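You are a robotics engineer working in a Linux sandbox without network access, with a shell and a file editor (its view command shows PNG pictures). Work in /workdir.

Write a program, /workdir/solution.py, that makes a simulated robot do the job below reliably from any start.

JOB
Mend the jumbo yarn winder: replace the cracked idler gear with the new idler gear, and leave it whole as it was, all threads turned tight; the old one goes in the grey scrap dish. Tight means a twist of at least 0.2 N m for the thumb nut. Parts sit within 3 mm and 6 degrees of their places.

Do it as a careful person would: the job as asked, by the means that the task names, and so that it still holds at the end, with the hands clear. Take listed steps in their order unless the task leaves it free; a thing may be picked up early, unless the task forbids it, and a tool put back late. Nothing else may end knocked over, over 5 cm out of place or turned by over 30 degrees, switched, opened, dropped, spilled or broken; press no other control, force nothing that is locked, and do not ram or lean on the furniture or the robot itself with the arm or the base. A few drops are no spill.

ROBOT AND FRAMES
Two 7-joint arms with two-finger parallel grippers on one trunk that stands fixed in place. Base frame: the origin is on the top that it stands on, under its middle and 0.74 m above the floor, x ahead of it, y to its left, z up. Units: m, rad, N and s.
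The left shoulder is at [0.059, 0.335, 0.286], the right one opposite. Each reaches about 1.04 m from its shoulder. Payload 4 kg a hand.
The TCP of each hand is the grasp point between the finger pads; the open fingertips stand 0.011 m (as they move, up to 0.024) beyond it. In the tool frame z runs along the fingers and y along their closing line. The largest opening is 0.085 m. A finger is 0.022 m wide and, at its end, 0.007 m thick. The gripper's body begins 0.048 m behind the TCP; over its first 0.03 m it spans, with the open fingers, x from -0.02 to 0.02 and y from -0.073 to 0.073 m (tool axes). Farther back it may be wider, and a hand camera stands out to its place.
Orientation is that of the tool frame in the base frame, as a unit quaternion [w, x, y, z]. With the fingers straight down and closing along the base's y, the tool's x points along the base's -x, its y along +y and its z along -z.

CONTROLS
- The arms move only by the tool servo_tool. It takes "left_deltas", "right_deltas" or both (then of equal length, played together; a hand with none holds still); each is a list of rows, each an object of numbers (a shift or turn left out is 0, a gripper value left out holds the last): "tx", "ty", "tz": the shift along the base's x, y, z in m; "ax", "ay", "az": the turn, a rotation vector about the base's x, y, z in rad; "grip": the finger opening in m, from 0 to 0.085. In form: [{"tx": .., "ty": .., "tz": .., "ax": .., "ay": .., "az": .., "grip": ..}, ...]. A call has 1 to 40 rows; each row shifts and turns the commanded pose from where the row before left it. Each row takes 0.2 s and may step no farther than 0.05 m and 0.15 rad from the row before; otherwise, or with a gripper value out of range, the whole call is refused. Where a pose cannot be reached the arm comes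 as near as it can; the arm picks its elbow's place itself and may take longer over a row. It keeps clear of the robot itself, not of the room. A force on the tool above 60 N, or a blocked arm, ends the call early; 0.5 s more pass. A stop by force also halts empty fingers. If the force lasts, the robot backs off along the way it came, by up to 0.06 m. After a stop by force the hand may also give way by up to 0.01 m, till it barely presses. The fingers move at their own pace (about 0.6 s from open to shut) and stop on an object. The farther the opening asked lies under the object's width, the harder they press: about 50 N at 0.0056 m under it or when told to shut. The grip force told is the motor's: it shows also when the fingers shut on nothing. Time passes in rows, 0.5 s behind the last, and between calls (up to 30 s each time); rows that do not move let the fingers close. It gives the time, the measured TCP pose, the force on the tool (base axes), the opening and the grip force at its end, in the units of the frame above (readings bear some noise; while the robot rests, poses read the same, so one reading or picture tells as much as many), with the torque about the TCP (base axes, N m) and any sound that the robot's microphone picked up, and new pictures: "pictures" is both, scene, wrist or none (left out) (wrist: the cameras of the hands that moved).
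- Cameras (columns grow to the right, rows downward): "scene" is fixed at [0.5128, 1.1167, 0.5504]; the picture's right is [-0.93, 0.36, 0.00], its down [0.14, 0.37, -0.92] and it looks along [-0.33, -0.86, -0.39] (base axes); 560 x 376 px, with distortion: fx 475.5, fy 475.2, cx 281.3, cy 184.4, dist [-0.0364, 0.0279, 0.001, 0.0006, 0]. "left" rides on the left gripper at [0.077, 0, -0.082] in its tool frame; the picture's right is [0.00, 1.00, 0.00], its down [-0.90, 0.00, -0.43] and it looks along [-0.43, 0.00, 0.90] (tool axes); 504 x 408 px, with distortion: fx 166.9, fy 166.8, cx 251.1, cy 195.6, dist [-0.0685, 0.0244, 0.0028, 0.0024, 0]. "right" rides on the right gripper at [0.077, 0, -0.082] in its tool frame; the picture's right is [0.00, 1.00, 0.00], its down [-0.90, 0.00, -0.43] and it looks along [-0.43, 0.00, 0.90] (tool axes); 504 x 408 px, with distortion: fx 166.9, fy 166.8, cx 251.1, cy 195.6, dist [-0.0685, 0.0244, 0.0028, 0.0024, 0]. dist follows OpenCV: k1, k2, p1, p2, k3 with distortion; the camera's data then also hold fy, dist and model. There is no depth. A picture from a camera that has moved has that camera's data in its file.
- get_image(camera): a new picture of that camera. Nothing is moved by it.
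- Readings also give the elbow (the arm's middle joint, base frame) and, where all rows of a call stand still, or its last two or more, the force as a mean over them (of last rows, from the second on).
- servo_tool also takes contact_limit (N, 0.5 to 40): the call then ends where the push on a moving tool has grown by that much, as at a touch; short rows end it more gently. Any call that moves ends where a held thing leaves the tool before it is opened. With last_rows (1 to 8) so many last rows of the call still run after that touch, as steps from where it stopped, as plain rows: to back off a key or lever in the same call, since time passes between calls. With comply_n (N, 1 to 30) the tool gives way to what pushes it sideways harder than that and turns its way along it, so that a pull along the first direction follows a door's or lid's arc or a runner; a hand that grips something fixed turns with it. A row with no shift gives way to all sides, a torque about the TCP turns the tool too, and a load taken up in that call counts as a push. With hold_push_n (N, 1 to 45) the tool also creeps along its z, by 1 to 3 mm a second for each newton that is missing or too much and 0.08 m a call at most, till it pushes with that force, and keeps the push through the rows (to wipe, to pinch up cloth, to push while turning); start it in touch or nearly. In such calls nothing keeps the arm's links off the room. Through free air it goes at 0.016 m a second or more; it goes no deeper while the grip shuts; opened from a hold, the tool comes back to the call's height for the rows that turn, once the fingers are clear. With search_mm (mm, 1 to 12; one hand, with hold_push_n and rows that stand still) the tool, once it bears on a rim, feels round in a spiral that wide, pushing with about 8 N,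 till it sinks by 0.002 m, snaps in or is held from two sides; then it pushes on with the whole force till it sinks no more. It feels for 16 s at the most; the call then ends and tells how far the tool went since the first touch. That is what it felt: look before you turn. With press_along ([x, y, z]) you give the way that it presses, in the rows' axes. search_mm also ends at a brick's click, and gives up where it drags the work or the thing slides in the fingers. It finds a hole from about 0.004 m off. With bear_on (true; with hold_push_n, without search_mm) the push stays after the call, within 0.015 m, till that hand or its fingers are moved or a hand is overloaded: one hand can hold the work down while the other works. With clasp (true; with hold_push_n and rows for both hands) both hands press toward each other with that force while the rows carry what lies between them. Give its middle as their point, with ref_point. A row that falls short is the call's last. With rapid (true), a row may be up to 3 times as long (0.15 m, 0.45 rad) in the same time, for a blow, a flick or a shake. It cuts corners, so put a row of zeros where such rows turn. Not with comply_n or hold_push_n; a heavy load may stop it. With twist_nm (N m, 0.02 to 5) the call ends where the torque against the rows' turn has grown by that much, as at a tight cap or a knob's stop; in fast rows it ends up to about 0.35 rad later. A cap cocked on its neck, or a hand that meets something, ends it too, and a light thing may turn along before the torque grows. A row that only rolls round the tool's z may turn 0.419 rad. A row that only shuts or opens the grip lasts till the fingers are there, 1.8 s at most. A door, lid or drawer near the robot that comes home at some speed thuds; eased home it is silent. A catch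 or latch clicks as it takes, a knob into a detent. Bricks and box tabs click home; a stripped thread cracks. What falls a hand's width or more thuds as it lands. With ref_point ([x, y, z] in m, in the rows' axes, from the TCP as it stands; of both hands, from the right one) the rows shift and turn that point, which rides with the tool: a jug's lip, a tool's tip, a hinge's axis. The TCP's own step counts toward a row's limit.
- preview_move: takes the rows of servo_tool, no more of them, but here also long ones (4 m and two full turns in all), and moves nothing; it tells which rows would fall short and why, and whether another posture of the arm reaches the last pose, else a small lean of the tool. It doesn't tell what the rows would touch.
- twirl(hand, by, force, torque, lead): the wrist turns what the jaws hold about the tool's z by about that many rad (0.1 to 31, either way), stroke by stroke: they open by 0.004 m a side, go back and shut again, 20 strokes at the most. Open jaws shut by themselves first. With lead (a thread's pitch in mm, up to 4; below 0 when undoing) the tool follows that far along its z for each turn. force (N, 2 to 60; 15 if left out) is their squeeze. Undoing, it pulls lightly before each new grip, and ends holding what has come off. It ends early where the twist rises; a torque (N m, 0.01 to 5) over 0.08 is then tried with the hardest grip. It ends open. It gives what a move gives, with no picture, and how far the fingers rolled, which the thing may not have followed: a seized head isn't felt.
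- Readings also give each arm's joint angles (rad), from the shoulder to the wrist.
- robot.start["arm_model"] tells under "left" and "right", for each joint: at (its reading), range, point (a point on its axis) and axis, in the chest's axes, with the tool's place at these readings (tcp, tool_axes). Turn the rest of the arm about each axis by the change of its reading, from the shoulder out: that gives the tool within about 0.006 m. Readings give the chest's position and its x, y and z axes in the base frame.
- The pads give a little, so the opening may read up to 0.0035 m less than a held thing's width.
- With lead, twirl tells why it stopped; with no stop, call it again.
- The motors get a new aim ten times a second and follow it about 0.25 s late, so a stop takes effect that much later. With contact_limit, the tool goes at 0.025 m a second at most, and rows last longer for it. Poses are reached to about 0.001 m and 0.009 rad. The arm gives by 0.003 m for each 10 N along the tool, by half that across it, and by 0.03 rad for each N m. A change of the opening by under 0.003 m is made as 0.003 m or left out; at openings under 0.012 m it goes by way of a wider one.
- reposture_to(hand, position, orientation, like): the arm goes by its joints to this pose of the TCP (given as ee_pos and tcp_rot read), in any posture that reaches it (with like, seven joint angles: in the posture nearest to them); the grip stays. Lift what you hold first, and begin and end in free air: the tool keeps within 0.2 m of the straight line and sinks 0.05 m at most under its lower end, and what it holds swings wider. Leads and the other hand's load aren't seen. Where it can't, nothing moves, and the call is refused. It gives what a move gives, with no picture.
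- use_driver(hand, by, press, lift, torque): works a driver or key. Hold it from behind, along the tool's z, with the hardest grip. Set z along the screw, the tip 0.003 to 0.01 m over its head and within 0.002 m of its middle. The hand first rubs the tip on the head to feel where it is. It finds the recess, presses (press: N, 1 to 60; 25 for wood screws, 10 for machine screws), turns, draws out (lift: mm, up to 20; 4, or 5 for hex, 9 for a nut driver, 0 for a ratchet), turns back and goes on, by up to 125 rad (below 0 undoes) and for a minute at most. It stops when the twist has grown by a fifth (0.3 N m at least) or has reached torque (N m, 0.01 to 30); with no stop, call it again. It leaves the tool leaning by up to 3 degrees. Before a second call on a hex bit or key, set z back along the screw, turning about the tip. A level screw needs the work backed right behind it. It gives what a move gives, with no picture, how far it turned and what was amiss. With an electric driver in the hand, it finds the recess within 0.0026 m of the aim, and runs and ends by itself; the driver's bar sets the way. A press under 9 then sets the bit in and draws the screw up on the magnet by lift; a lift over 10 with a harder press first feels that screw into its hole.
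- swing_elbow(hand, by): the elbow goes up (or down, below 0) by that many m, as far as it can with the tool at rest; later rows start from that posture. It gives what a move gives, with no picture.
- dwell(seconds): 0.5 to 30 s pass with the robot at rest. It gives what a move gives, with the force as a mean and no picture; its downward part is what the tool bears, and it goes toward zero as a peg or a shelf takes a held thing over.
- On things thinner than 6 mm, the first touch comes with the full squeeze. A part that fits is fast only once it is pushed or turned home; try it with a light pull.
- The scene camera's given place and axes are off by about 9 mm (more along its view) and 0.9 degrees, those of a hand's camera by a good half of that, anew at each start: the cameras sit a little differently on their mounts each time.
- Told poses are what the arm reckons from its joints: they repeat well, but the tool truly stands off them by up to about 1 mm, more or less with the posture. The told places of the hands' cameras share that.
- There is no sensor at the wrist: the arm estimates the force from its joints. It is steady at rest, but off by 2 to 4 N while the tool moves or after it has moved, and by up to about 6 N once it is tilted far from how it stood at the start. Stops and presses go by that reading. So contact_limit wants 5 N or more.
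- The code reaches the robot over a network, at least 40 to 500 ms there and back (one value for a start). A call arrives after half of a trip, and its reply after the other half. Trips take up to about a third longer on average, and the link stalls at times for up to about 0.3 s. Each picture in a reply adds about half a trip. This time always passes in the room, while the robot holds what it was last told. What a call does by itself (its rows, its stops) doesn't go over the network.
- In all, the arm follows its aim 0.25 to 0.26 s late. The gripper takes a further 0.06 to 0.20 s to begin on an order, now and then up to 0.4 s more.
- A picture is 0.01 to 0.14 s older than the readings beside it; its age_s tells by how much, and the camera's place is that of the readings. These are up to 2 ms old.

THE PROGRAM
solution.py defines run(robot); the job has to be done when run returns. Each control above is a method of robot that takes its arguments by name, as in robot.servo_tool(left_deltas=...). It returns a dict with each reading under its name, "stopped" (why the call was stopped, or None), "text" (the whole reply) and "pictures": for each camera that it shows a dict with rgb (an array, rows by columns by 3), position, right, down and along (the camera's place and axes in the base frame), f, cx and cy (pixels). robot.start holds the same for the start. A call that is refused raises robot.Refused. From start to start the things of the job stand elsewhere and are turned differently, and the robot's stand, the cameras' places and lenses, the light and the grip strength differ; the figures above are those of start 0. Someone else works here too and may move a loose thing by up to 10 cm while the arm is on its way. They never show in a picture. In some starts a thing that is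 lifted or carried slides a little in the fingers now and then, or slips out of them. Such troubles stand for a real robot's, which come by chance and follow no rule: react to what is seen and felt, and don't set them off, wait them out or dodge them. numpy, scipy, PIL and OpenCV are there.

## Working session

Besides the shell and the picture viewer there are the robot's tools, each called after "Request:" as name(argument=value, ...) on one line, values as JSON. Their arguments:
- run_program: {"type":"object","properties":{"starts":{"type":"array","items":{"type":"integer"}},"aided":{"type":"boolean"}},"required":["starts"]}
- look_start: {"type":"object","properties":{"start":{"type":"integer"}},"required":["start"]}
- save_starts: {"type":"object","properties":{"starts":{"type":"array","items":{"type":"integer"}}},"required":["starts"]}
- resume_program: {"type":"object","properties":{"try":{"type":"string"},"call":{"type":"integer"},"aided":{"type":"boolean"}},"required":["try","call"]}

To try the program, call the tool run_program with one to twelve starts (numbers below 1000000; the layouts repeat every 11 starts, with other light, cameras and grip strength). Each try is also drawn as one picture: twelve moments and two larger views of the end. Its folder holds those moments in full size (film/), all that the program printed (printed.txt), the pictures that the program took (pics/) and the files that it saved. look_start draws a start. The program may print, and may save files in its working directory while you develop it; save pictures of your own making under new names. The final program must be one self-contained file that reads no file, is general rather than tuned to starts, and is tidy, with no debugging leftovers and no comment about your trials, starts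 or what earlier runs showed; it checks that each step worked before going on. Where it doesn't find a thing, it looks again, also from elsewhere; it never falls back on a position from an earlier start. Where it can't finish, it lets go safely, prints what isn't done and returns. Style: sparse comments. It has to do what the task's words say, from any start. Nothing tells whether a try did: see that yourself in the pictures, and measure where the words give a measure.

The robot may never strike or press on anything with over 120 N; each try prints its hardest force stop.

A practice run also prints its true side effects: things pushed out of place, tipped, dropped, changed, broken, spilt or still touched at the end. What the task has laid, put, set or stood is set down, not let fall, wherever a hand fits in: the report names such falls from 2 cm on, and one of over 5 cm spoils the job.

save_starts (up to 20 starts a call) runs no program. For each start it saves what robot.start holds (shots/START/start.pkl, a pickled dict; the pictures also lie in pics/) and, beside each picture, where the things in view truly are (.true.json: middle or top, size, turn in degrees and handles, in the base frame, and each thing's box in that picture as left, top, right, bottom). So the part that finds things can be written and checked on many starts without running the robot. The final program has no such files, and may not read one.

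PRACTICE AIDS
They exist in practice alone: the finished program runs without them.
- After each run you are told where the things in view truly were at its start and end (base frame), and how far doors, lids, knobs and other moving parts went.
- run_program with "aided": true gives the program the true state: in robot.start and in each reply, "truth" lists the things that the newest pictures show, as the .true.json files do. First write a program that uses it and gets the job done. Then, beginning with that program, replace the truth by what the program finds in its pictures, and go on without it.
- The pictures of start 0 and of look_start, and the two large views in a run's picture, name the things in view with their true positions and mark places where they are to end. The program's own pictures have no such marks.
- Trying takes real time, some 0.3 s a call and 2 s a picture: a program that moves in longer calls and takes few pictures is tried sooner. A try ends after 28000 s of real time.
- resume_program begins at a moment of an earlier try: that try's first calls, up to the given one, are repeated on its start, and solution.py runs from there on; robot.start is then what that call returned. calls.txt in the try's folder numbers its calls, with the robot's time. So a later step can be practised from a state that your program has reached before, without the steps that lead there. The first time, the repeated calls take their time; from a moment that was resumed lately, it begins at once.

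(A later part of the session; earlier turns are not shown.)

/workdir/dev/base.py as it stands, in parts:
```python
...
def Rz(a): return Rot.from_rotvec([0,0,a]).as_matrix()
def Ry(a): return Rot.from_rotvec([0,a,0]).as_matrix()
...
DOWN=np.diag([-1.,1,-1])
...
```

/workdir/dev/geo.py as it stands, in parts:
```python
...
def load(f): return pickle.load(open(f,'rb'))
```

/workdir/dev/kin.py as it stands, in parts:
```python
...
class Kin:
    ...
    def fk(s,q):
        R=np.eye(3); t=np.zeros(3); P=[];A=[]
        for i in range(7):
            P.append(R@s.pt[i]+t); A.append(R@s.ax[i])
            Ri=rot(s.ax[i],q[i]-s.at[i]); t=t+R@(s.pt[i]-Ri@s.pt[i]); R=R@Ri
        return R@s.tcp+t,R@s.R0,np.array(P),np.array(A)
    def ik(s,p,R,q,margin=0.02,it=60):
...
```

View /tmp/m.png

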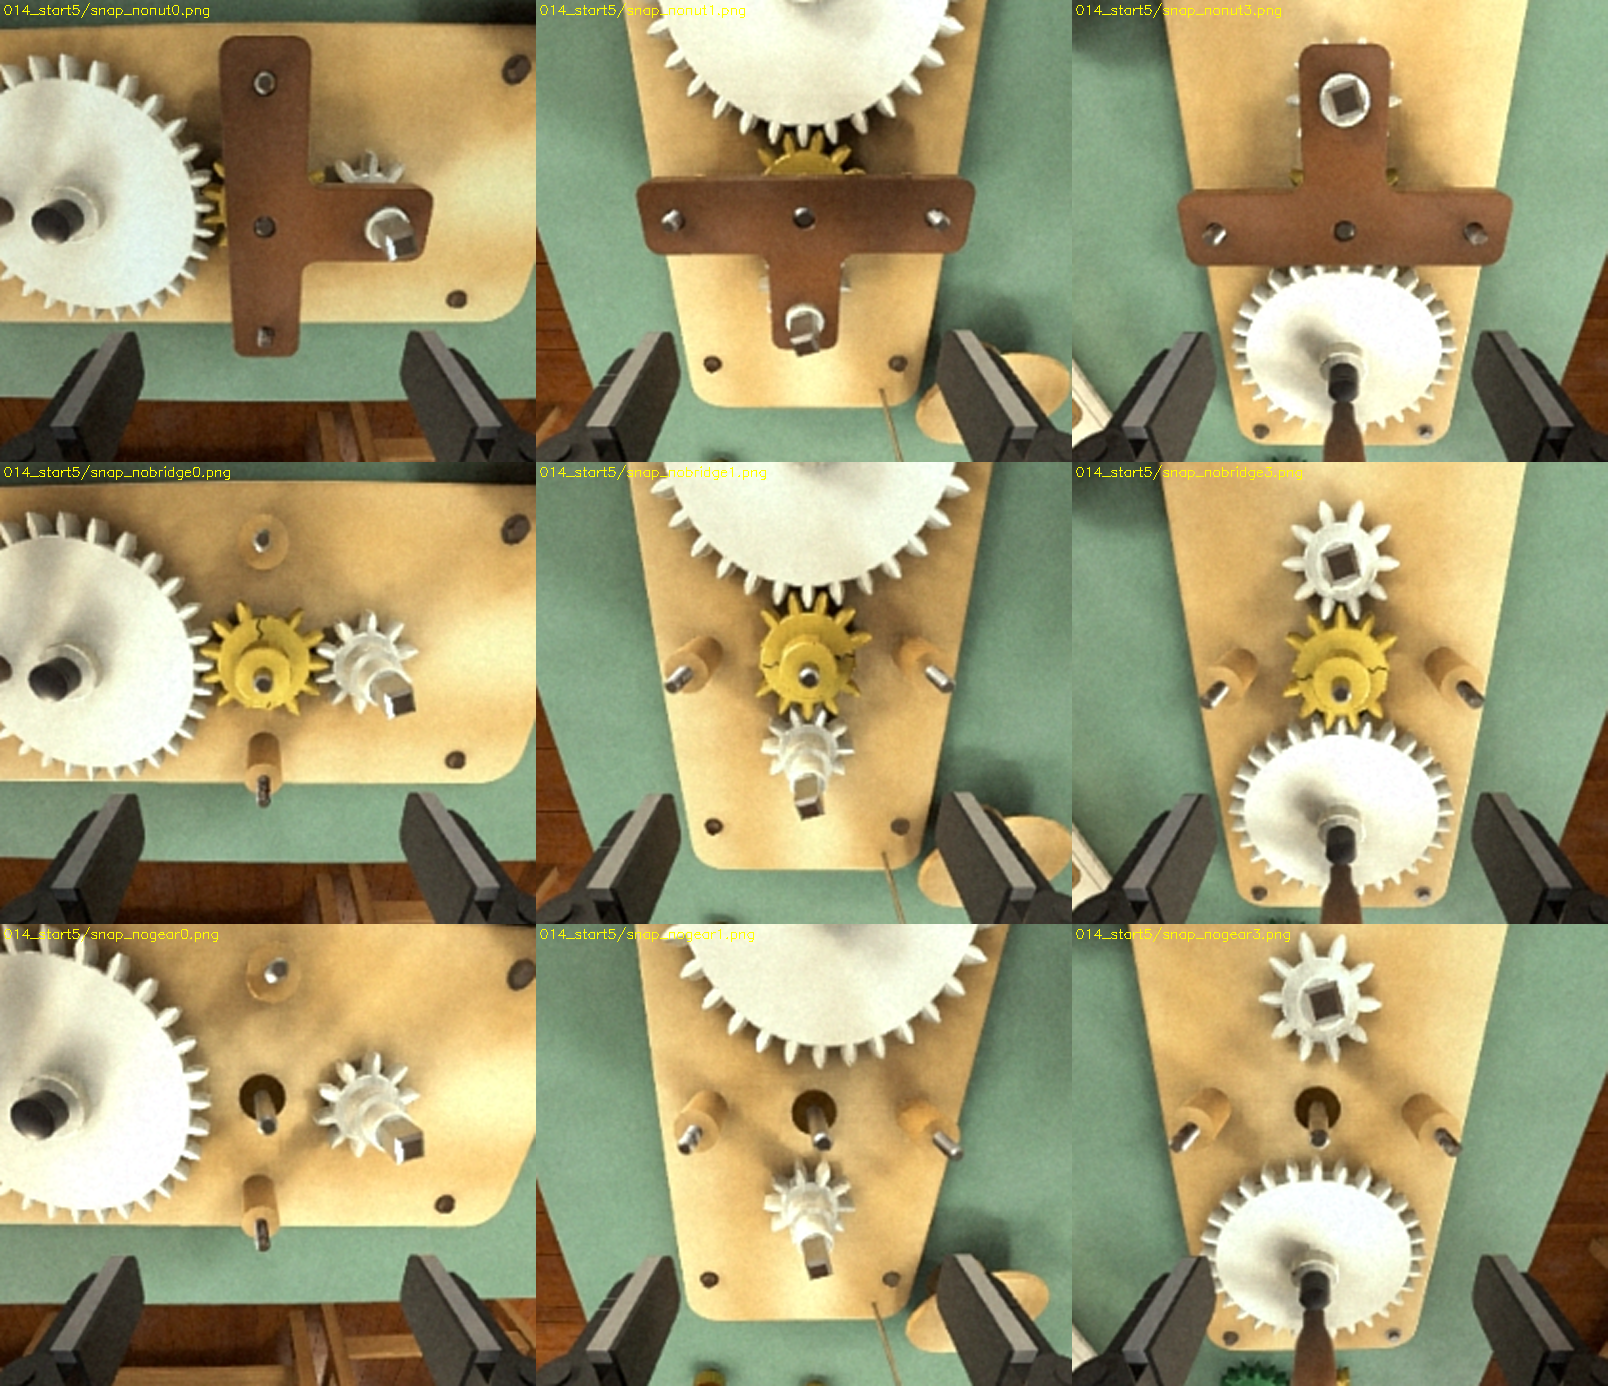

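View /tmp/m2.png

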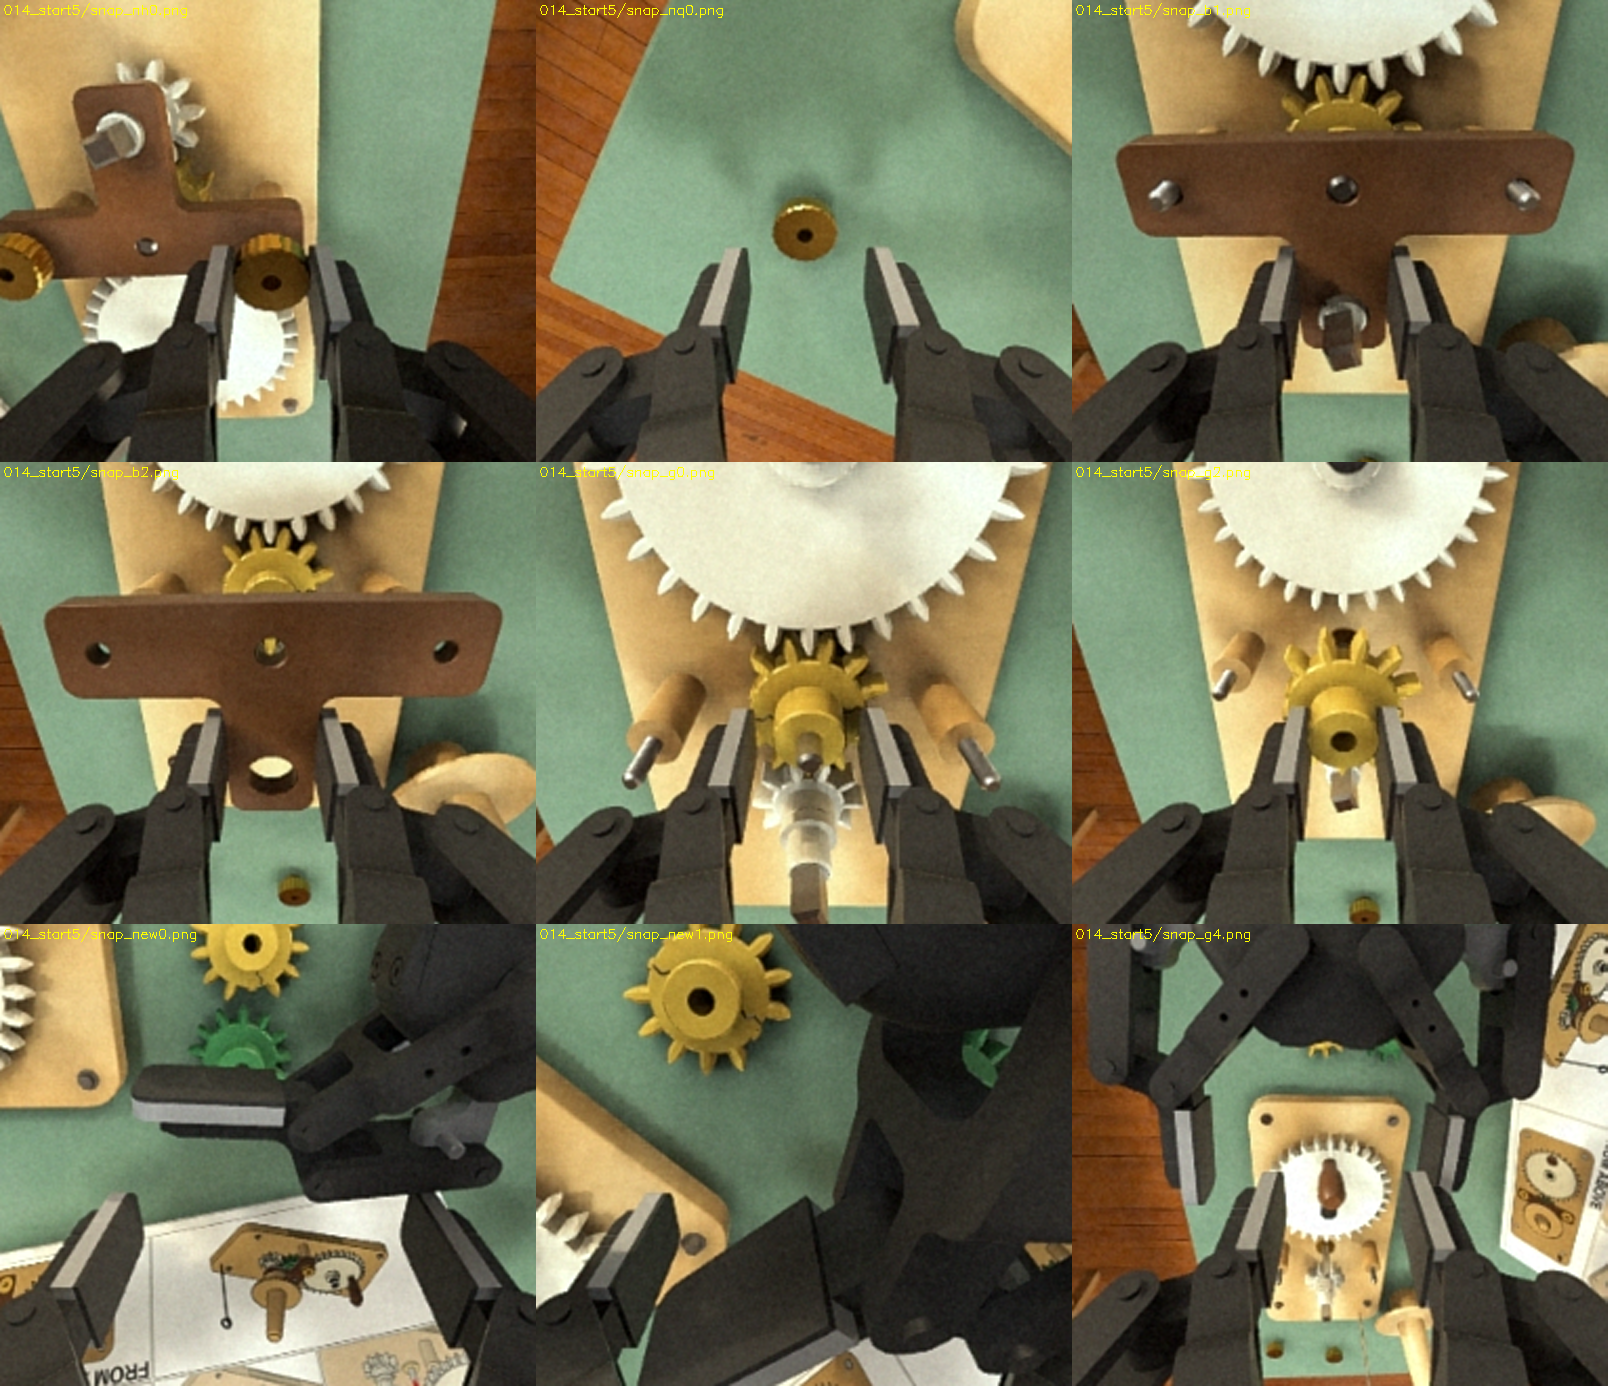

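Request:
save_starts(starts=[11,12,13,14,15,16,17,18,19,20,21,22,23,24,25,26,27,28,29,30])

```text
shots/11: start.pkl, pics/000_scene.true.json, pics/000_right.true.json, pics/000_left.true.json
shots/12: start.pkl, pics/000_scene.true.json, pics/000_right.true.json, pics/000_left.true.json
shots/13: start.pkl, pics/000_scene.true.json, pics/000_right.true.json, pics/000_left.true.json
shots/14: start.pkl, pics/000_scene.true.json, pics/000_right.true.json, pics/000_left.true.json
shots/15: start.pkl, pics/000_scene.true.json, pics/000_right.true.json, pics/000_left.true.json
shots/16: start.pkl, pics/000_scene.true.json, pics/000_right.true.json, pics/000_left.true.json
shots/17: start.pkl, pics/000_scene.true.json, pics/000_right.true.json, pics/000_left.true.json
shots/18: start.pkl, pics/000_scene.true.json, pics/000_right.true.json, pics/000_left.true.json
shots/19: start.pkl, pics/000_scene.true.json, pics/000_right.true.json, pics/000_left.true.json
shots/20: start.pkl, pics/000_scene.true.json, pics/000_right.true.json, pics/000_left.true.json
shots/21: start.pkl, pics/000_scene.true.json, pics/000_right.true.json, pics/000_left.true.json
shots/22: start.pkl, pics/000_scene.true.json, pics/000_right.true.json, pics/000_left.true.json
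shots/23: start.pkl, pics/000_scene.true.json, pics/000_right.true.json, pics/000_left.true.json
shots/24: start.pkl, pics/000_scene.true.json, pics/000_right.true.json, pics/000_left.true.json
shots/25: start.pkl, pics/000_scene.true.json, pics/000_right.true.json, pics/000_left.true.json
shots/26: start.pkl, pics/000_scene.true.json, pics/000_right.true.json, pics/000_left.true.json
shots/27: start.pkl, pics/000_scene.true.json, pics/000_right.true.json, pics/000_left.true.json
shots/28: start.pkl, pics/000_scene.true.json, pics/000_right.true.json, pics/000_left.true.json
shots/29: start.pkl, pics/000_scene.true.json, pics/000_right.true.json, pics/000_left.true.json
shots/30: start.pkl, pics/000_scene.true.json, pics/000_right.true.json, pics/000_left.true.json
```

Request:
save_starts(starts=[31,32,33,34,35,36,37,38,39,40,41,42,43,44,45,46,47,48,49,50])

```text
shots/31: start.pkl, pics/000_scene.true.json, pics/000_right.true.json, pics/000_left.true.json
shots/32: start.pkl, pics/000_scene.true.json, pics/000_right.true.json, pics/000_left.true.json
shots/33: start.pkl, pics/000_scene.true.json, pics/000_right.true.json, pics/000_left.true.json
shots/34: start.pkl, pics/000_scene.true.json, pics/000_right.true.json, pics/000_left.true.json
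shots/35: start.pkl, pics/000_scene.true.json, pics/000_right.true.json, pics/000_left.true.json
shots/36: start.pkl, pics/000_scene.true.json, pics/000_right.true.json, pics/000_left.true.json
shots/37: start.pkl, pics/000_scene.true.json, pics/000_right.true.json, pics/000_left.true.json
shots/38: start.pkl, pics/000_scene.true.json, pics/000_right.true.json, pics/000_left.true.json
shots/39: start.pkl, pics/000_scene.true.json, pics/000_right.true.json, pics/000_left.true.json
shots/40: start.pkl, pics/000_scene.true.json, pics/000_right.true.json, pics/000_left.true.json
shots/41: start.pkl, pics/000_scene.true.json, pics/000_right.true.json, pics/000_left.true.json
shots/42: start.pkl, pics/000_scene.true.json, pics/000_right.true.json, pics/000_left.true.json
shots/43: start.pkl, pics/000_scene.true.json, pics/000_right.true.json, pics/000_left.true.json
shots/44: start.pkl, pics/000_scene.true.json, pics/000_right.true.json, pics/000_left.true.json
shots/45: start.pkl, pics/000_scene.true.json, pics/000_right.true.json, pics/000_left.true.json
shots/46: start.pkl, pics/000_scene.true.json, pics/000_right.true.json, pics/000_left.true.json
shots/47: start.pkl, pics/000_scene.true.json, pics/000_right.true.json, pics/000_left.true.json
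shots/48: start.pkl, pics/000_scene.true.json, pics/000_right.true.json, pics/000_left.true.json
shots/49: start.pkl, pics/000_scene.true.json, pics/000_right.true.json, pics/000_left.true.json
shots/50: start.pkl, pics/000_scene.true.json, pics/000_right.true.json, pics/000_left.true.json
```

```bash
cd /workdir; python3 -c "
import json,pickle,cv2,numpy as np
ims=[]
for s in range(48):
    d=pickle.load(open(f'shots/{s}/start.pkl','rb'))
    c='right' if s%11==1 else 'left'
    im=d['pictures'][c]['rgb'][:200,70:430,::-1].copy()
    im=cv2.resize(im,None,fx=.8,fy=.8,interpolation=cv2.INTER_AREA)
    cv2.putText(im,str(s),(3,14),0,0.5,(0,255,255),1)
    ims.append(im)
cv2.imwrite('/tmp/m.png',np.vstack([np.hstack(ims[i*6:i*6+6]) for i in range(8)]))
for s in (0,11,22,33,1,12,23,34):
    d=pickle.load(open(f'shots/{s}/start.pkl','rb'))
    print(s,d['left_ee_pos'],d['right_ee_pos'],d['pictures']['scene']['position'],[(t['name'][:5],t.get('centre')) for t in json.load(open(f'shots/{s}/pics/000_scene.true.json'))['things'] if t['name'] in ('crank wheel','idler gear')])
"
```

```text
0 [0.3556, 0.4589, 0.3829] [0.4576, 0.0435, 0.3871] [0.5128 1.1167 0.5504] [('crank', [0.22, 0.45, 0.054]), ('idler', [0.165, 0.298, 0.014])]
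11 [0.3417, 0.4219, 0.4542] [0.3712, 0.0596, 0.4712] [ 0.2888 -0.4404  0.5031] [('crank', [0.22, 0.45, 0.054]), ('idler', [0.165, 0.298, 0.014])]
22 [0.1679, 0.6624, 0.4225] [0.455, 0.0692, 0.381] [0.4511 1.153  0.5067] [('crank', [0.22, 0.45, 0.054]), ('idler', [0.165, 0.298, 0.014])]
33 [0.1678, 0.6621, 0.4062] [0.3739, 0.0424, 0.4468] [ 0.4332 -0.7943  0.4728] [('crank', [0.22, 0.45, 0.054]), ('idler', [0.165, 0.298, 0.014])]
1 [0.4577, -0.0473, 0.4219] [0.2893, -0.3575, 0.4658] [ 0.5075 -1.0635  0.5564] [('crank', [0.198, -0.368, 0.054]), ('idler', [0.43, -0.353, 0.014])]
12 [0.3763, -0.0027, 0.448] [0.3635, -0.5055, 0.4136] [ 0.5322 -1.0953  0.4017] [('crank', [0.198, -0.368, 0.054]), ('idler', [0.43, -0.353, 0.014])]
23 [0.4584, -0.0372, 0.3966] [0.3602, -0.508, 0.4353] [ 0.6621 -0.9738  0.5853] [('crank', [0.198, -0.368, 0.054]), ('idler', [0.43, -0.353, 0.014])]
34 [0.3698, -0.0683, 0.4071] [0.296, -0.3515, 0.4614] [ 0.6024 -1.0517  0.4943] [('crank', [0.198, -0.368, 0.054]), ('idler', [0.43, -0.353, 0.014])]
```

View /tmp/m.png

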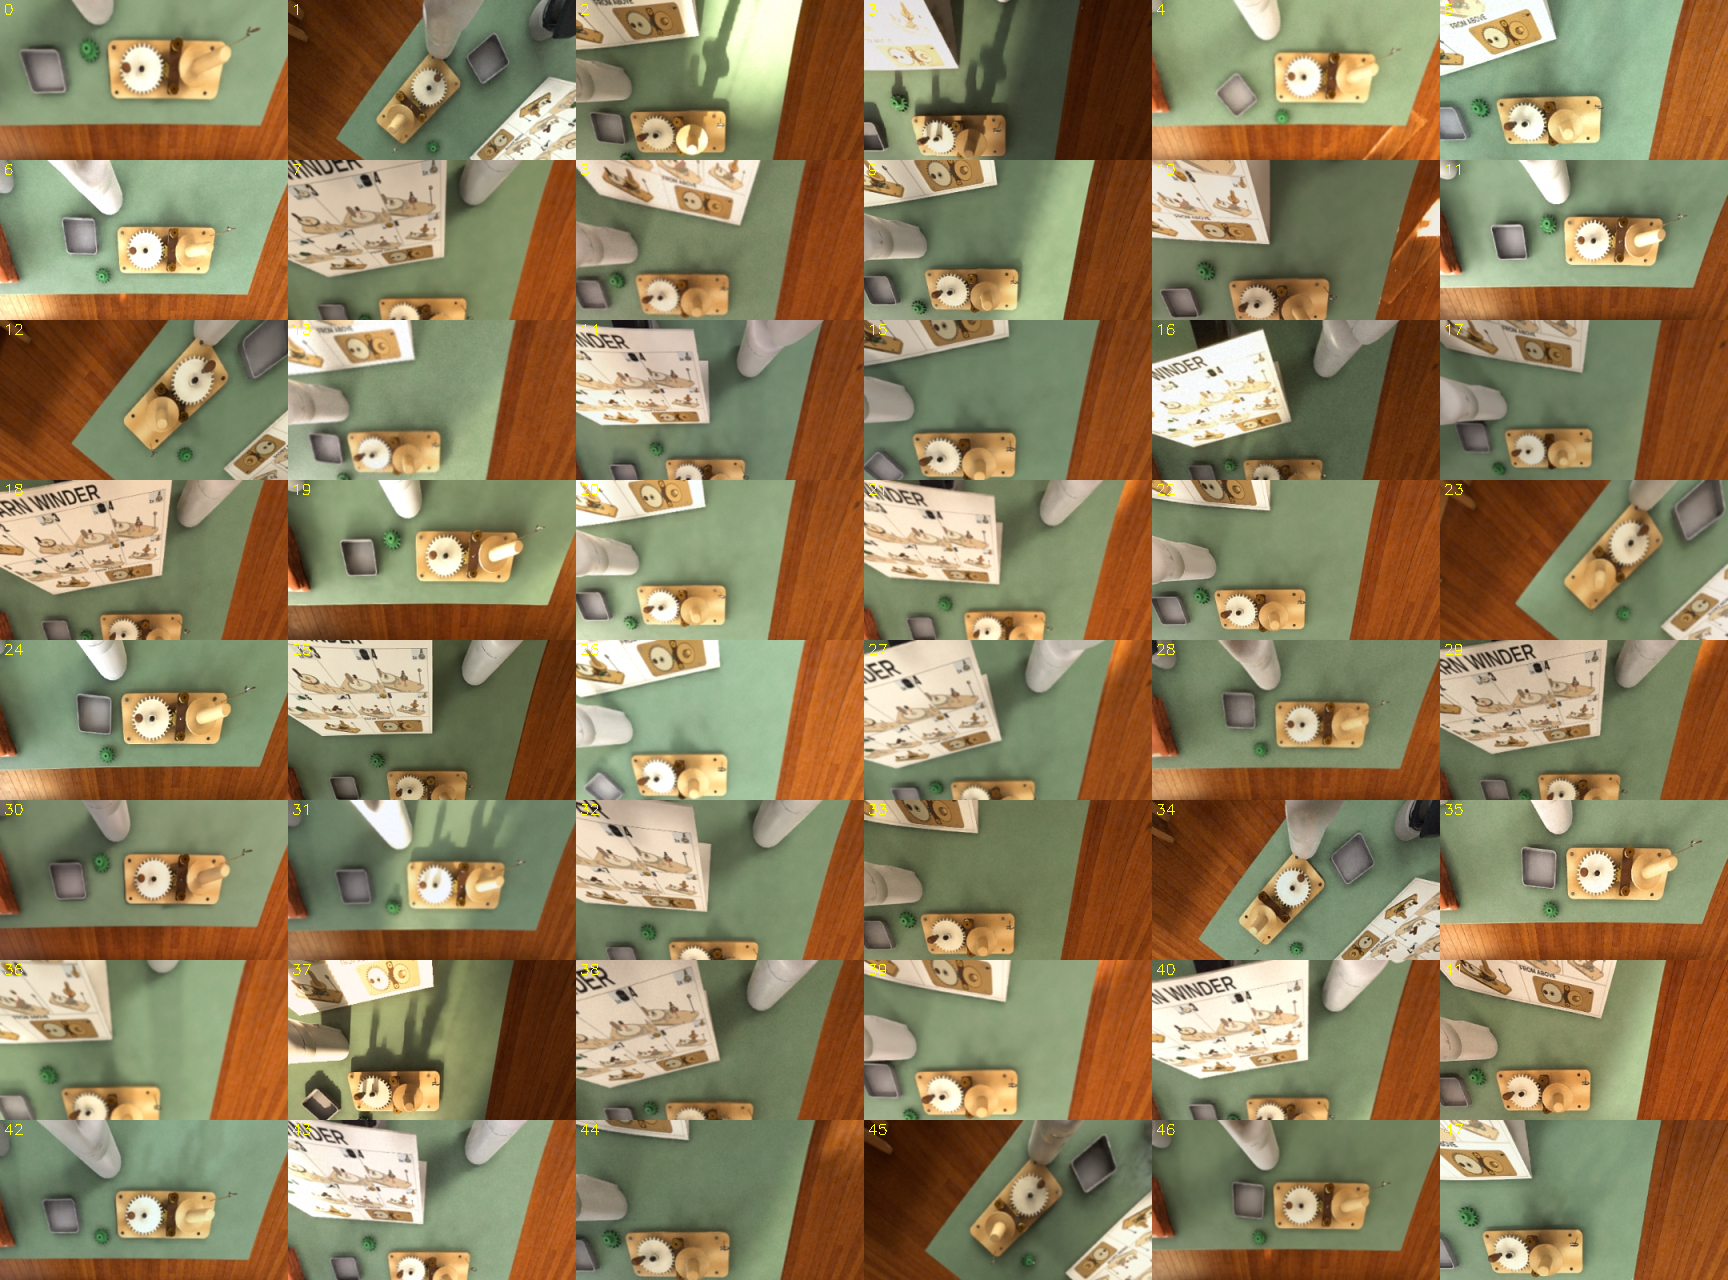

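```bash
cd /workdir; ls . dev runs; ls runs/014_start5/*.pkl | xargs -n1 basename | tr '\n' ' '; python3 -c "
import sys,pickle; sys.path.insert(0,'dev')
from kin import *; from base import *
from scipy.optimize import minimize
d=pickle.load(open('shots/1/start.pkl','rb'))
k=Kin(d,'right')
print(k.pt, k.at)
for nm,p in dict(nut=(0.2244,-0.4645,0.087),idler=(0.2597,-0.4292,0.061),bridge=(0.2815,-0.451,0.073),nut2=(0.295,-0.3938,0.087)).items():
    p=np.array(p); rad=p[:2]-[0.06,-0.33]; az=np.arctan2(rad[1],rad[0])
    for t in np.arange(0,8,0.5):
        R=Rz(az)@Ry(np.radians(t))@Rz(-np.pi)@DOWN
        q,e=k.ik(p,R,[az,0.4,0,2.4,0,0.3,0],margin=0.0,it=200)
        if e<1.5e-4: print(nm,np.linalg.norm(rad).round(3),'tilt',t,q.round(2), np.linalg.norm(k.fk(q)[2][5]-[0.06,-0.33,0.2858]), np.linalg.norm(k.fk(q)[2][5]-p)); break
"
```

```text
.:
dev
pics
runs
shots
solution.py
start0

dev:
base.py
geo.py
kin.py
mont.py

runs:
002_start0
003_start5
004_start5
005_start5
006_start5
007_start5
008_start5
009_start5
010_start5
011_start5
012_start5
013_start5
014_start5
snap_b0.pkl snap_b1.pkl snap_b2.pkl snap_b3.pkl snap_b4.pkl snap_bridge0.pkl snap_bridge1.pkl snap_bridge2.pkl snap_bridge3.pkl snap_g0.pkl snap_g1.pkl snap_g2.pkl snap_g3.pkl snap_g4.pkl snap_new0.pkl snap_new1.pkl snap_nh0.pkl snap_nh1.pkl snap_nobridge0.pkl snap_nobridge1.pkl snap_nobridge2.pkl snap_nobridge3.pkl snap_nogear0.pkl snap_nogear1.pkl snap_nogear2.pkl snap_nogear3.pkl snap_nonut0.pkl snap_nonut1.pkl snap_nonut2.pkl snap_nonut3.pkl snap_np0.pkl snap_np1.pkl snap_nq0.pkl snap_nq1.pkl snap_x.pkl [[ 0.060132   -0.329976    0.1575    ]
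 [ 0.05493256 -0.33137808  0.2858    ]
 [ 0.03401072 -0.27678644  0.488     ]
 [ 0.02258612 -0.215291    0.689     ]
 [ 0.20052324 -0.30801984  0.7459    ]
 [ 0.28924312 -0.35768436  0.7754    ]
 [ 0.28934304 -0.35748432  0.6079    ]] [-1.31441 -0.27995 -0.76515  1.48737 -0.20089  1.85354 -2.62881]
nut 0.212 tilt 0.0 [-1.06  0.29 -0.45  2.53  0.36  0.37 -0.39] 0.23961060974063894 0.30953520386301114
idler 0.223 tilt 0.0 [-0.91  0.45 -0.57  2.53  0.81  0.32 -0.86] 0.2386906824061917 0.3095281080936089
bridge 0.252 tilt 0.0 [-0.51  0.36 -0.    2.45  0.    0.33  0.  ] 0.2701694195700353 0.3094999774772447
nut2 0.244 tilt 0.0 [-0.27  0.3  -0.    2.45  0.    0.39  0.  ] 0.26736609706447545 0.30950054998084714
```

```bash
cd /workdir; ls; ls dev runs; cat dev/base.py; cat dev/geo.py; cat dev/kin.py; cat dev/mont.py
```

```text
dev
pics
runs
shots
solution.py
start0
dev:
base.py
geo.py
kin.py
mont.py

runs:
002_start0
003_start5
004_start5
005_start5
006_start5
007_start5
008_start5
009_start5
010_start5
011_start5
012_start5
013_start5
014_start5
import numpy as np, cv2, pickle, os, time
from scipy.spatial.transform import Rotation as Rot

def q2R(q): return Rot.from_quat([q[1],q[2],q[3],q[0]]).as_matrix()
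def R2q(R):
    q=Rot.from_matrix(R).as_quat(); return [float(q[3]),float(q[0]),float(q[1]),float(q[2])]
def Rz(a): return Rot.from_rotvec([0,0,a]).as_matrix()
def Ry(a): return Rot.from_rotvec([0,a,0]).as_matrix()
def Rx(a): return Rot.from_rotvec([a,0,0]).as_matrix()
DOWN=np.diag([-1.,1,-1])
CAM=np.array([0.077,0,-0.082])

class Arm:
    def __init__(s,robot,hand):
        s.r=robot; s.h=hand; s.last=robot.start; s.n=0; s.log=[]
    @property
    def p(s): return np.array(s.last[s.h+'_ee_pos'],float)
    @property
    def R(s): return q2R(s.last[s.h+'_tcp_rot'])
    @property
    def F(s): return np.array(s.last[s.h+'_ft_force'],float)
    @property
    def T(s): return np.array(s.last[s.h+'_wrist_torque'],float)
    @property
    def w(s): return s.last[s.h+'_gripper_width']
    @property
    def q(s): return np.array(s.last[s.h+'_joint angles'])
    def rows(s,rows,**k):
        s.last=s.r.servo_tool(**{s.h+'_deltas':rows},**k); return s.last
    def say(s,tag=''):
        print(tag,'t=%.1f'%s.last['time'],'p',s.p.round(4),'rv',Rot.from_matrix(s.R@DOWN).as_rotvec().round(3),'F',s.F,'T',s.T,'w',s.w,'gf',s.last[s.h+'_grip_force'],'q',s.q.round(2),'stop',s.last['stopped'])
    def go(s,p,R=None,grip=None,step=0.04,astep=0.14,still=0,**k):
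        p=np.array(p,float)
        R=s.R if R is None else R
        d=p-s.p; rv=Rot.from_matrix(R@s.R.T).as_rotvec()
        n=int(max(1,np.ceil(np.linalg.norm(d)/step),np.ceil(np.linalg.norm(rv)/astep)))
        row=dict(tx=d[0]/n,ty=d[1]/n,tz=d[2]/n,ax=rv[0]/n,ay=rv[1]/n,az=rv[2]/n)
        row={a:float(b) for a,b in row.items()}
        if grip is not None: row['grip']=grip
        rows=[row]*n+[{}]*still
        for i in range(0,len(rows),40):
            s.rows(rows[i:i+40],**k)
            if s.last['stopped']: break
        return s.last
    def grip(s,g): return s.rows([{'grip':g}])
    def snap(s,tag,cam=None):
        r=s.r.get_image(camera=cam or s.h)
        pic=r['pictures'][cam or s.h]
        pickle.dump(dict(pic=pic,p=s.p,R=s.R,w=s.w,truth=r.get('truth')),open('snap_%s.pkl'%tag,'wb'))
        cv2.imwrite('snap_%s.png'%tag,pic['rgb'][:,:,::-1])
        return r
    def look(s,target,dist,az,tilt,**k):
        # tool yaw az; tool tilted so the camera looks tilt rad off straight down
        R=Rz(az)@Ry(-(tilt-0.443))@DOWN
        along=R@np.array([-0.428,0,0.9036])
        c=np.array(target)-dist*along
        return s.go(c-R@CAM,R,**k)

def side_pose(target,dist,az,elev):
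    # camera above the fingers, looking along azimuth az, elev rad below level; picture is upright
    al=np.array([np.cos(az)*np.cos(elev),np.sin(az)*np.cos(elev),-np.sin(elev)])
    rt=np.array([np.sin(az),-np.cos(az),0.]); dn=np.cross(al,rt)
    C=np.stack([rt,dn,al],1)
    Ct=np.array([[0,1,0],[-0.9036,0,-0.428],[-0.428,0,0.9036]]).T
    R=C@Ct.T
    u,_,vt=np.linalg.svd(R); R=u@vt
    return np.array(target)-dist*al-R@CAM,R
def repost(a,p,R,like=None):
    k={} if like is None else dict(like=[float(v) for v in like])
    try:
        a.last=a.r.reposture_to(hand=a.h,position=[float(v) for v in p],orientation=R2q(R),**k)
        return True
    except a.r.Refused as e:
        print('refused',e); return False

def tr(a,*names):
    for t in a.last.get('truth',[]):
        if t['name'] in names and 'centre' in t: print('    T',t['name'],t['centre'],t['size'],t['yaw'],t['tilt'],t['foot_top_z'])
def tx(a):
    L=[l for l in a.last['text'].split('\n') if not l.startswith(('left_','right_','chest','time'))]
    print('    TX',' | '.join(L))
def snapt(a,tag,*names,cam=None):
    r=a.snap(tag,cam)
    for t in r.get('truth',[]):
        if t['name'] in names and 'centre' in t: print('    T',t['name'],t['centre'],t['size'],t['yaw'],t['tilt'],t['foot_top_z'])

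def roll(a,ang,dz=0,step=0.4,still=0,**k):
    n=int(np.ceil(abs(ang)/step))
    return a.rows([{'az':ang/n,'tz':dz/n}]*n+[{}]*still,**k)
def sh(a,tag=''):
    rv=Rot.from_matrix(a.R@DOWN).as_euler('xyz')
    print(tag,'t=%.1f'%a.last['time'],(a.p*1000).round(1),'e',rv.round(3),'F',a.F,'T',a.T,'w',a.w,'gf',a.last[a.h+'_grip_force'],'q7',a.q[6].round(2),'STOP' if a.last['stopped'] else '')
def near(a,name,p,tag='x'):
    r=a.snap(tag)
    L=[t for t in r.get('truth',[]) if t['name']==name and 'centre' in t]
    if L:
        t=min(L,key=lambda t:np.linalg.norm(np.array(t['centre'][:2])-p[:2])); print('    T',t['name'],t['centre'],t['yaw'],t['tilt'],t['foot_top_z']); return t

class A2(Arm):
    # yaw is the unwrapped heading of the tool's x; the commanded pose is tracked
    def __init__(s,robot,hand,yaw=None):
        super().__init__(robot,hand); s.cp=s.p
        y=np.arctan2(s.R[1,0],s.R[0,0]); s.yaw=y if yaw is None else yaw+(y-yaw+np.pi)%(2*np.pi)-np.pi
        s.cR=s.R
    def to(s,p=None,yaw=None,step=0.04,grip=None,still=0,**k):
        p=s.cp if p is None else np.array(p,float); yaw=s.yaw if yaw is None else yaw
        d=p-s.cp; dy=yaw-s.yaw
        fix=Rot.from_matrix(Rz(s.yaw-np.pi)@DOWN@s.cR.T).as_rotvec()
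        pure=np.linalg.norm(d)<0.002 and np.linalg.norm(fix)<1e-6
        n=int(max(1,np.ceil(np.linalg.norm(d)/step),np.ceil(abs(dy)/(0.4 if pure else 0.14))))
        rows=[dict(tx=d[0]/n,ty=d[1]/n,tz=d[2]/n,az=dy/n)]*n
        if np.linalg.norm(fix)>1e-6: rows=[dict(ax=fix[0],ay=fix[1],az=fix[2])]+rows
        rows=[{a:float(b) for a,b in r.items()} for r in rows]+[{}]*still
        if grip is not None: rows[0]['grip']=grip
        p0=s.cp; s.cp=p; s.yaw=yaw; s.cR=Rz(yaw-np.pi)@DOWN
        for i in range(0,len(rows),40):
            s.rows(rows[i:i+40],**k)
            if s.last['stopped']:
                u=d/max(np.linalg.norm(d),1e-9); s.cp=p0+u*((s.p-p0)@u); break
    def by(s,*d,**k): s.to(s.cp+d,**k)
import numpy as np, cv2, pickle
from scipy.spatial.transform import Rotation as Rot
class Cam:
    def __init__(s,pic,corr=np.zeros(6)):
        s.pic=pic; s.rgb=pic['rgb']
        C=np.stack([pic['right'],pic['down'],pic['along']],1); u,_,vt=np.linalg.svd(C); C=u@vt
        s.c=np.array(pic['position'])+C@corr[:3]; s.C=C@Rot.from_rotvec(corr[3:6]).as_matrix()
        s.K=np.array([[pic['f'],0,pic['cx']],[0,pic['fy'],pic['cy']],[0,0,1]]); s.d=np.array(pic['dist'])
    def proj(s,X):
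        P=(np.asarray(X,float)-s.c)@s.C
        x=P[...,0]/P[...,2]; y=P[...,1]/P[...,2]; r=x*x+y*y; k1,k2,p1,p2,k3=s.d
        g=1+r*(k1+r*(k2+r*k3))
        return np.stack([s.K[0,0]*(x*g+2*p1*x*y+p2*(r+2*x*x))+s.K[0,2],s.K[1,1]*(y*g+p1*(r+2*y*y)+2*p2*x*y)+s.K[1,2]],-1)
    def ray(s,uv):
        n=cv2.undistortPointsIter(np.array(uv,float).reshape(-1,1,2),s.K,s.d,None,None,(3,30,1e-9)).reshape(-1,2)
        return np.c_[n,np.ones(len(n))]@s.C.T
    def plane(s,uv,z):
        r=s.ray(uv); return s.c+r*((z-s.c[2])/r[:,2])[:,None]
def tri(cams,uvs):
    A=np.zeros((3,3));b=np.zeros(3)
    for c,uv in zip(cams,uvs):
        r=c.ray(uv)[0]; r/=np.linalg.norm(r); M=np.eye(3)-np.outer(r,r); A+=M; b+=M@c.c
    return np.linalg.solve(A,b)
def load(f): return pickle.load(open(f,'rb'))
import numpy as np
from scipy.spatial.transform import Rotation as Rot
def rot(ax,a):
    x,y,z=ax; K=np.array([[0,-z,y],[z,0,-x],[-y,x,0]]); return np.eye(3)+np.sin(a)*K+(1-np.cos(a))*K@K
class Kin:
    def __init__(s,start,hand):
        m=start['arm_model'][hand]
        C=np.array(start['chest axes']).T; c=np.array(start['chest position'])
        s.at=np.array(m['at']); s.lim=np.array(m['range'])
        s.pt=np.array(m['point'])@C.T+c; ax=np.array(m['axis'])@C.T; s.ax=ax/np.linalg.norm(ax,axis=1)[:,None]
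        s.tcp=C@np.array(m['tcp'])+c; s.R0=C@np.array(m['tool_axes']).T
    def fk(s,q):
        R=np.eye(3); t=np.zeros(3); P=[];A=[]
        for i in range(7):
            P.append(R@s.pt[i]+t); A.append(R@s.ax[i])
            Ri=rot(s.ax[i],q[i]-s.at[i]); t=t+R@(s.pt[i]-Ri@s.pt[i]); R=R@Ri
        return R@s.tcp+t,R@s.R0,np.array(P),np.array(A)
    def ik(s,p,R,q,margin=0.02,it=60):
        q=np.array(q,float)
        lo,hi=s.lim[:,0]+margin,s.lim[:,1]-margin
        for _ in range(it):
            x,Q,P,A=s.fk(q)
            e=np.r_[p-x,0.3*Rot.from_matrix(R@Q.T).as_rotvec()]
            if np.linalg.norm(e)<1e-4: break
            J=np.vstack([np.cross(A,x-P).T,0.3*A.T])
            free=np.ones(7,bool)
            for _ in range(3):
                Jf=J*free
                dq=Jf.T@np.linalg.solve(Jf@Jf.T+1e-4*np.eye(6),e)
                bad=((q<=lo)&(dq<0))|((q>=hi)&(dq>0))
                if not bad.any(): break
                free&=~bad
            q=np.clip(q+dq*min(1,0.4/np.abs(dq).max()),lo,hi)
        return q,np.linalg.norm(e)
import sys,cv2,numpy as np
out=sys.argv[1]; cols=int(sys.argv[2]); sc=float(sys.argv[3]); fs=sys.argv[4:]
crop=None
if fs[0].startswith('crop='):
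    crop=[int(v) for v in fs[0][5:].split(',')]; fs=fs[1:]
ims=[]
for f in fs:
    im=cv2.imread(f)
    if crop: im=im[crop[1]:crop[3],crop[0]:crop[2]]
    im=cv2.resize(im,None,fx=sc,fy=sc,interpolation=cv2.INTER_CUBIC if sc>=1 else cv2.INTER_AREA)
    cv2.putText(im,'/'.join(f.split('/')[-2:]),(3,14),0,0.45,(0,255,255),1)
    ims.append(im)
h=max(i.shape[0] for i in ims); w=max(i.shape[1] for i in ims)
ims=[cv2.copyMakeBorder(i,0,h-i.shape[0],0,w-i.shape[1],0) for i in ims]
while len(ims)%cols: ims.append(ims[0]*0)
cv2.imwrite(out,np.vstack([np.hstack(ims[i:i+cols]) for i in range(0,len(ims),cols)]))
```

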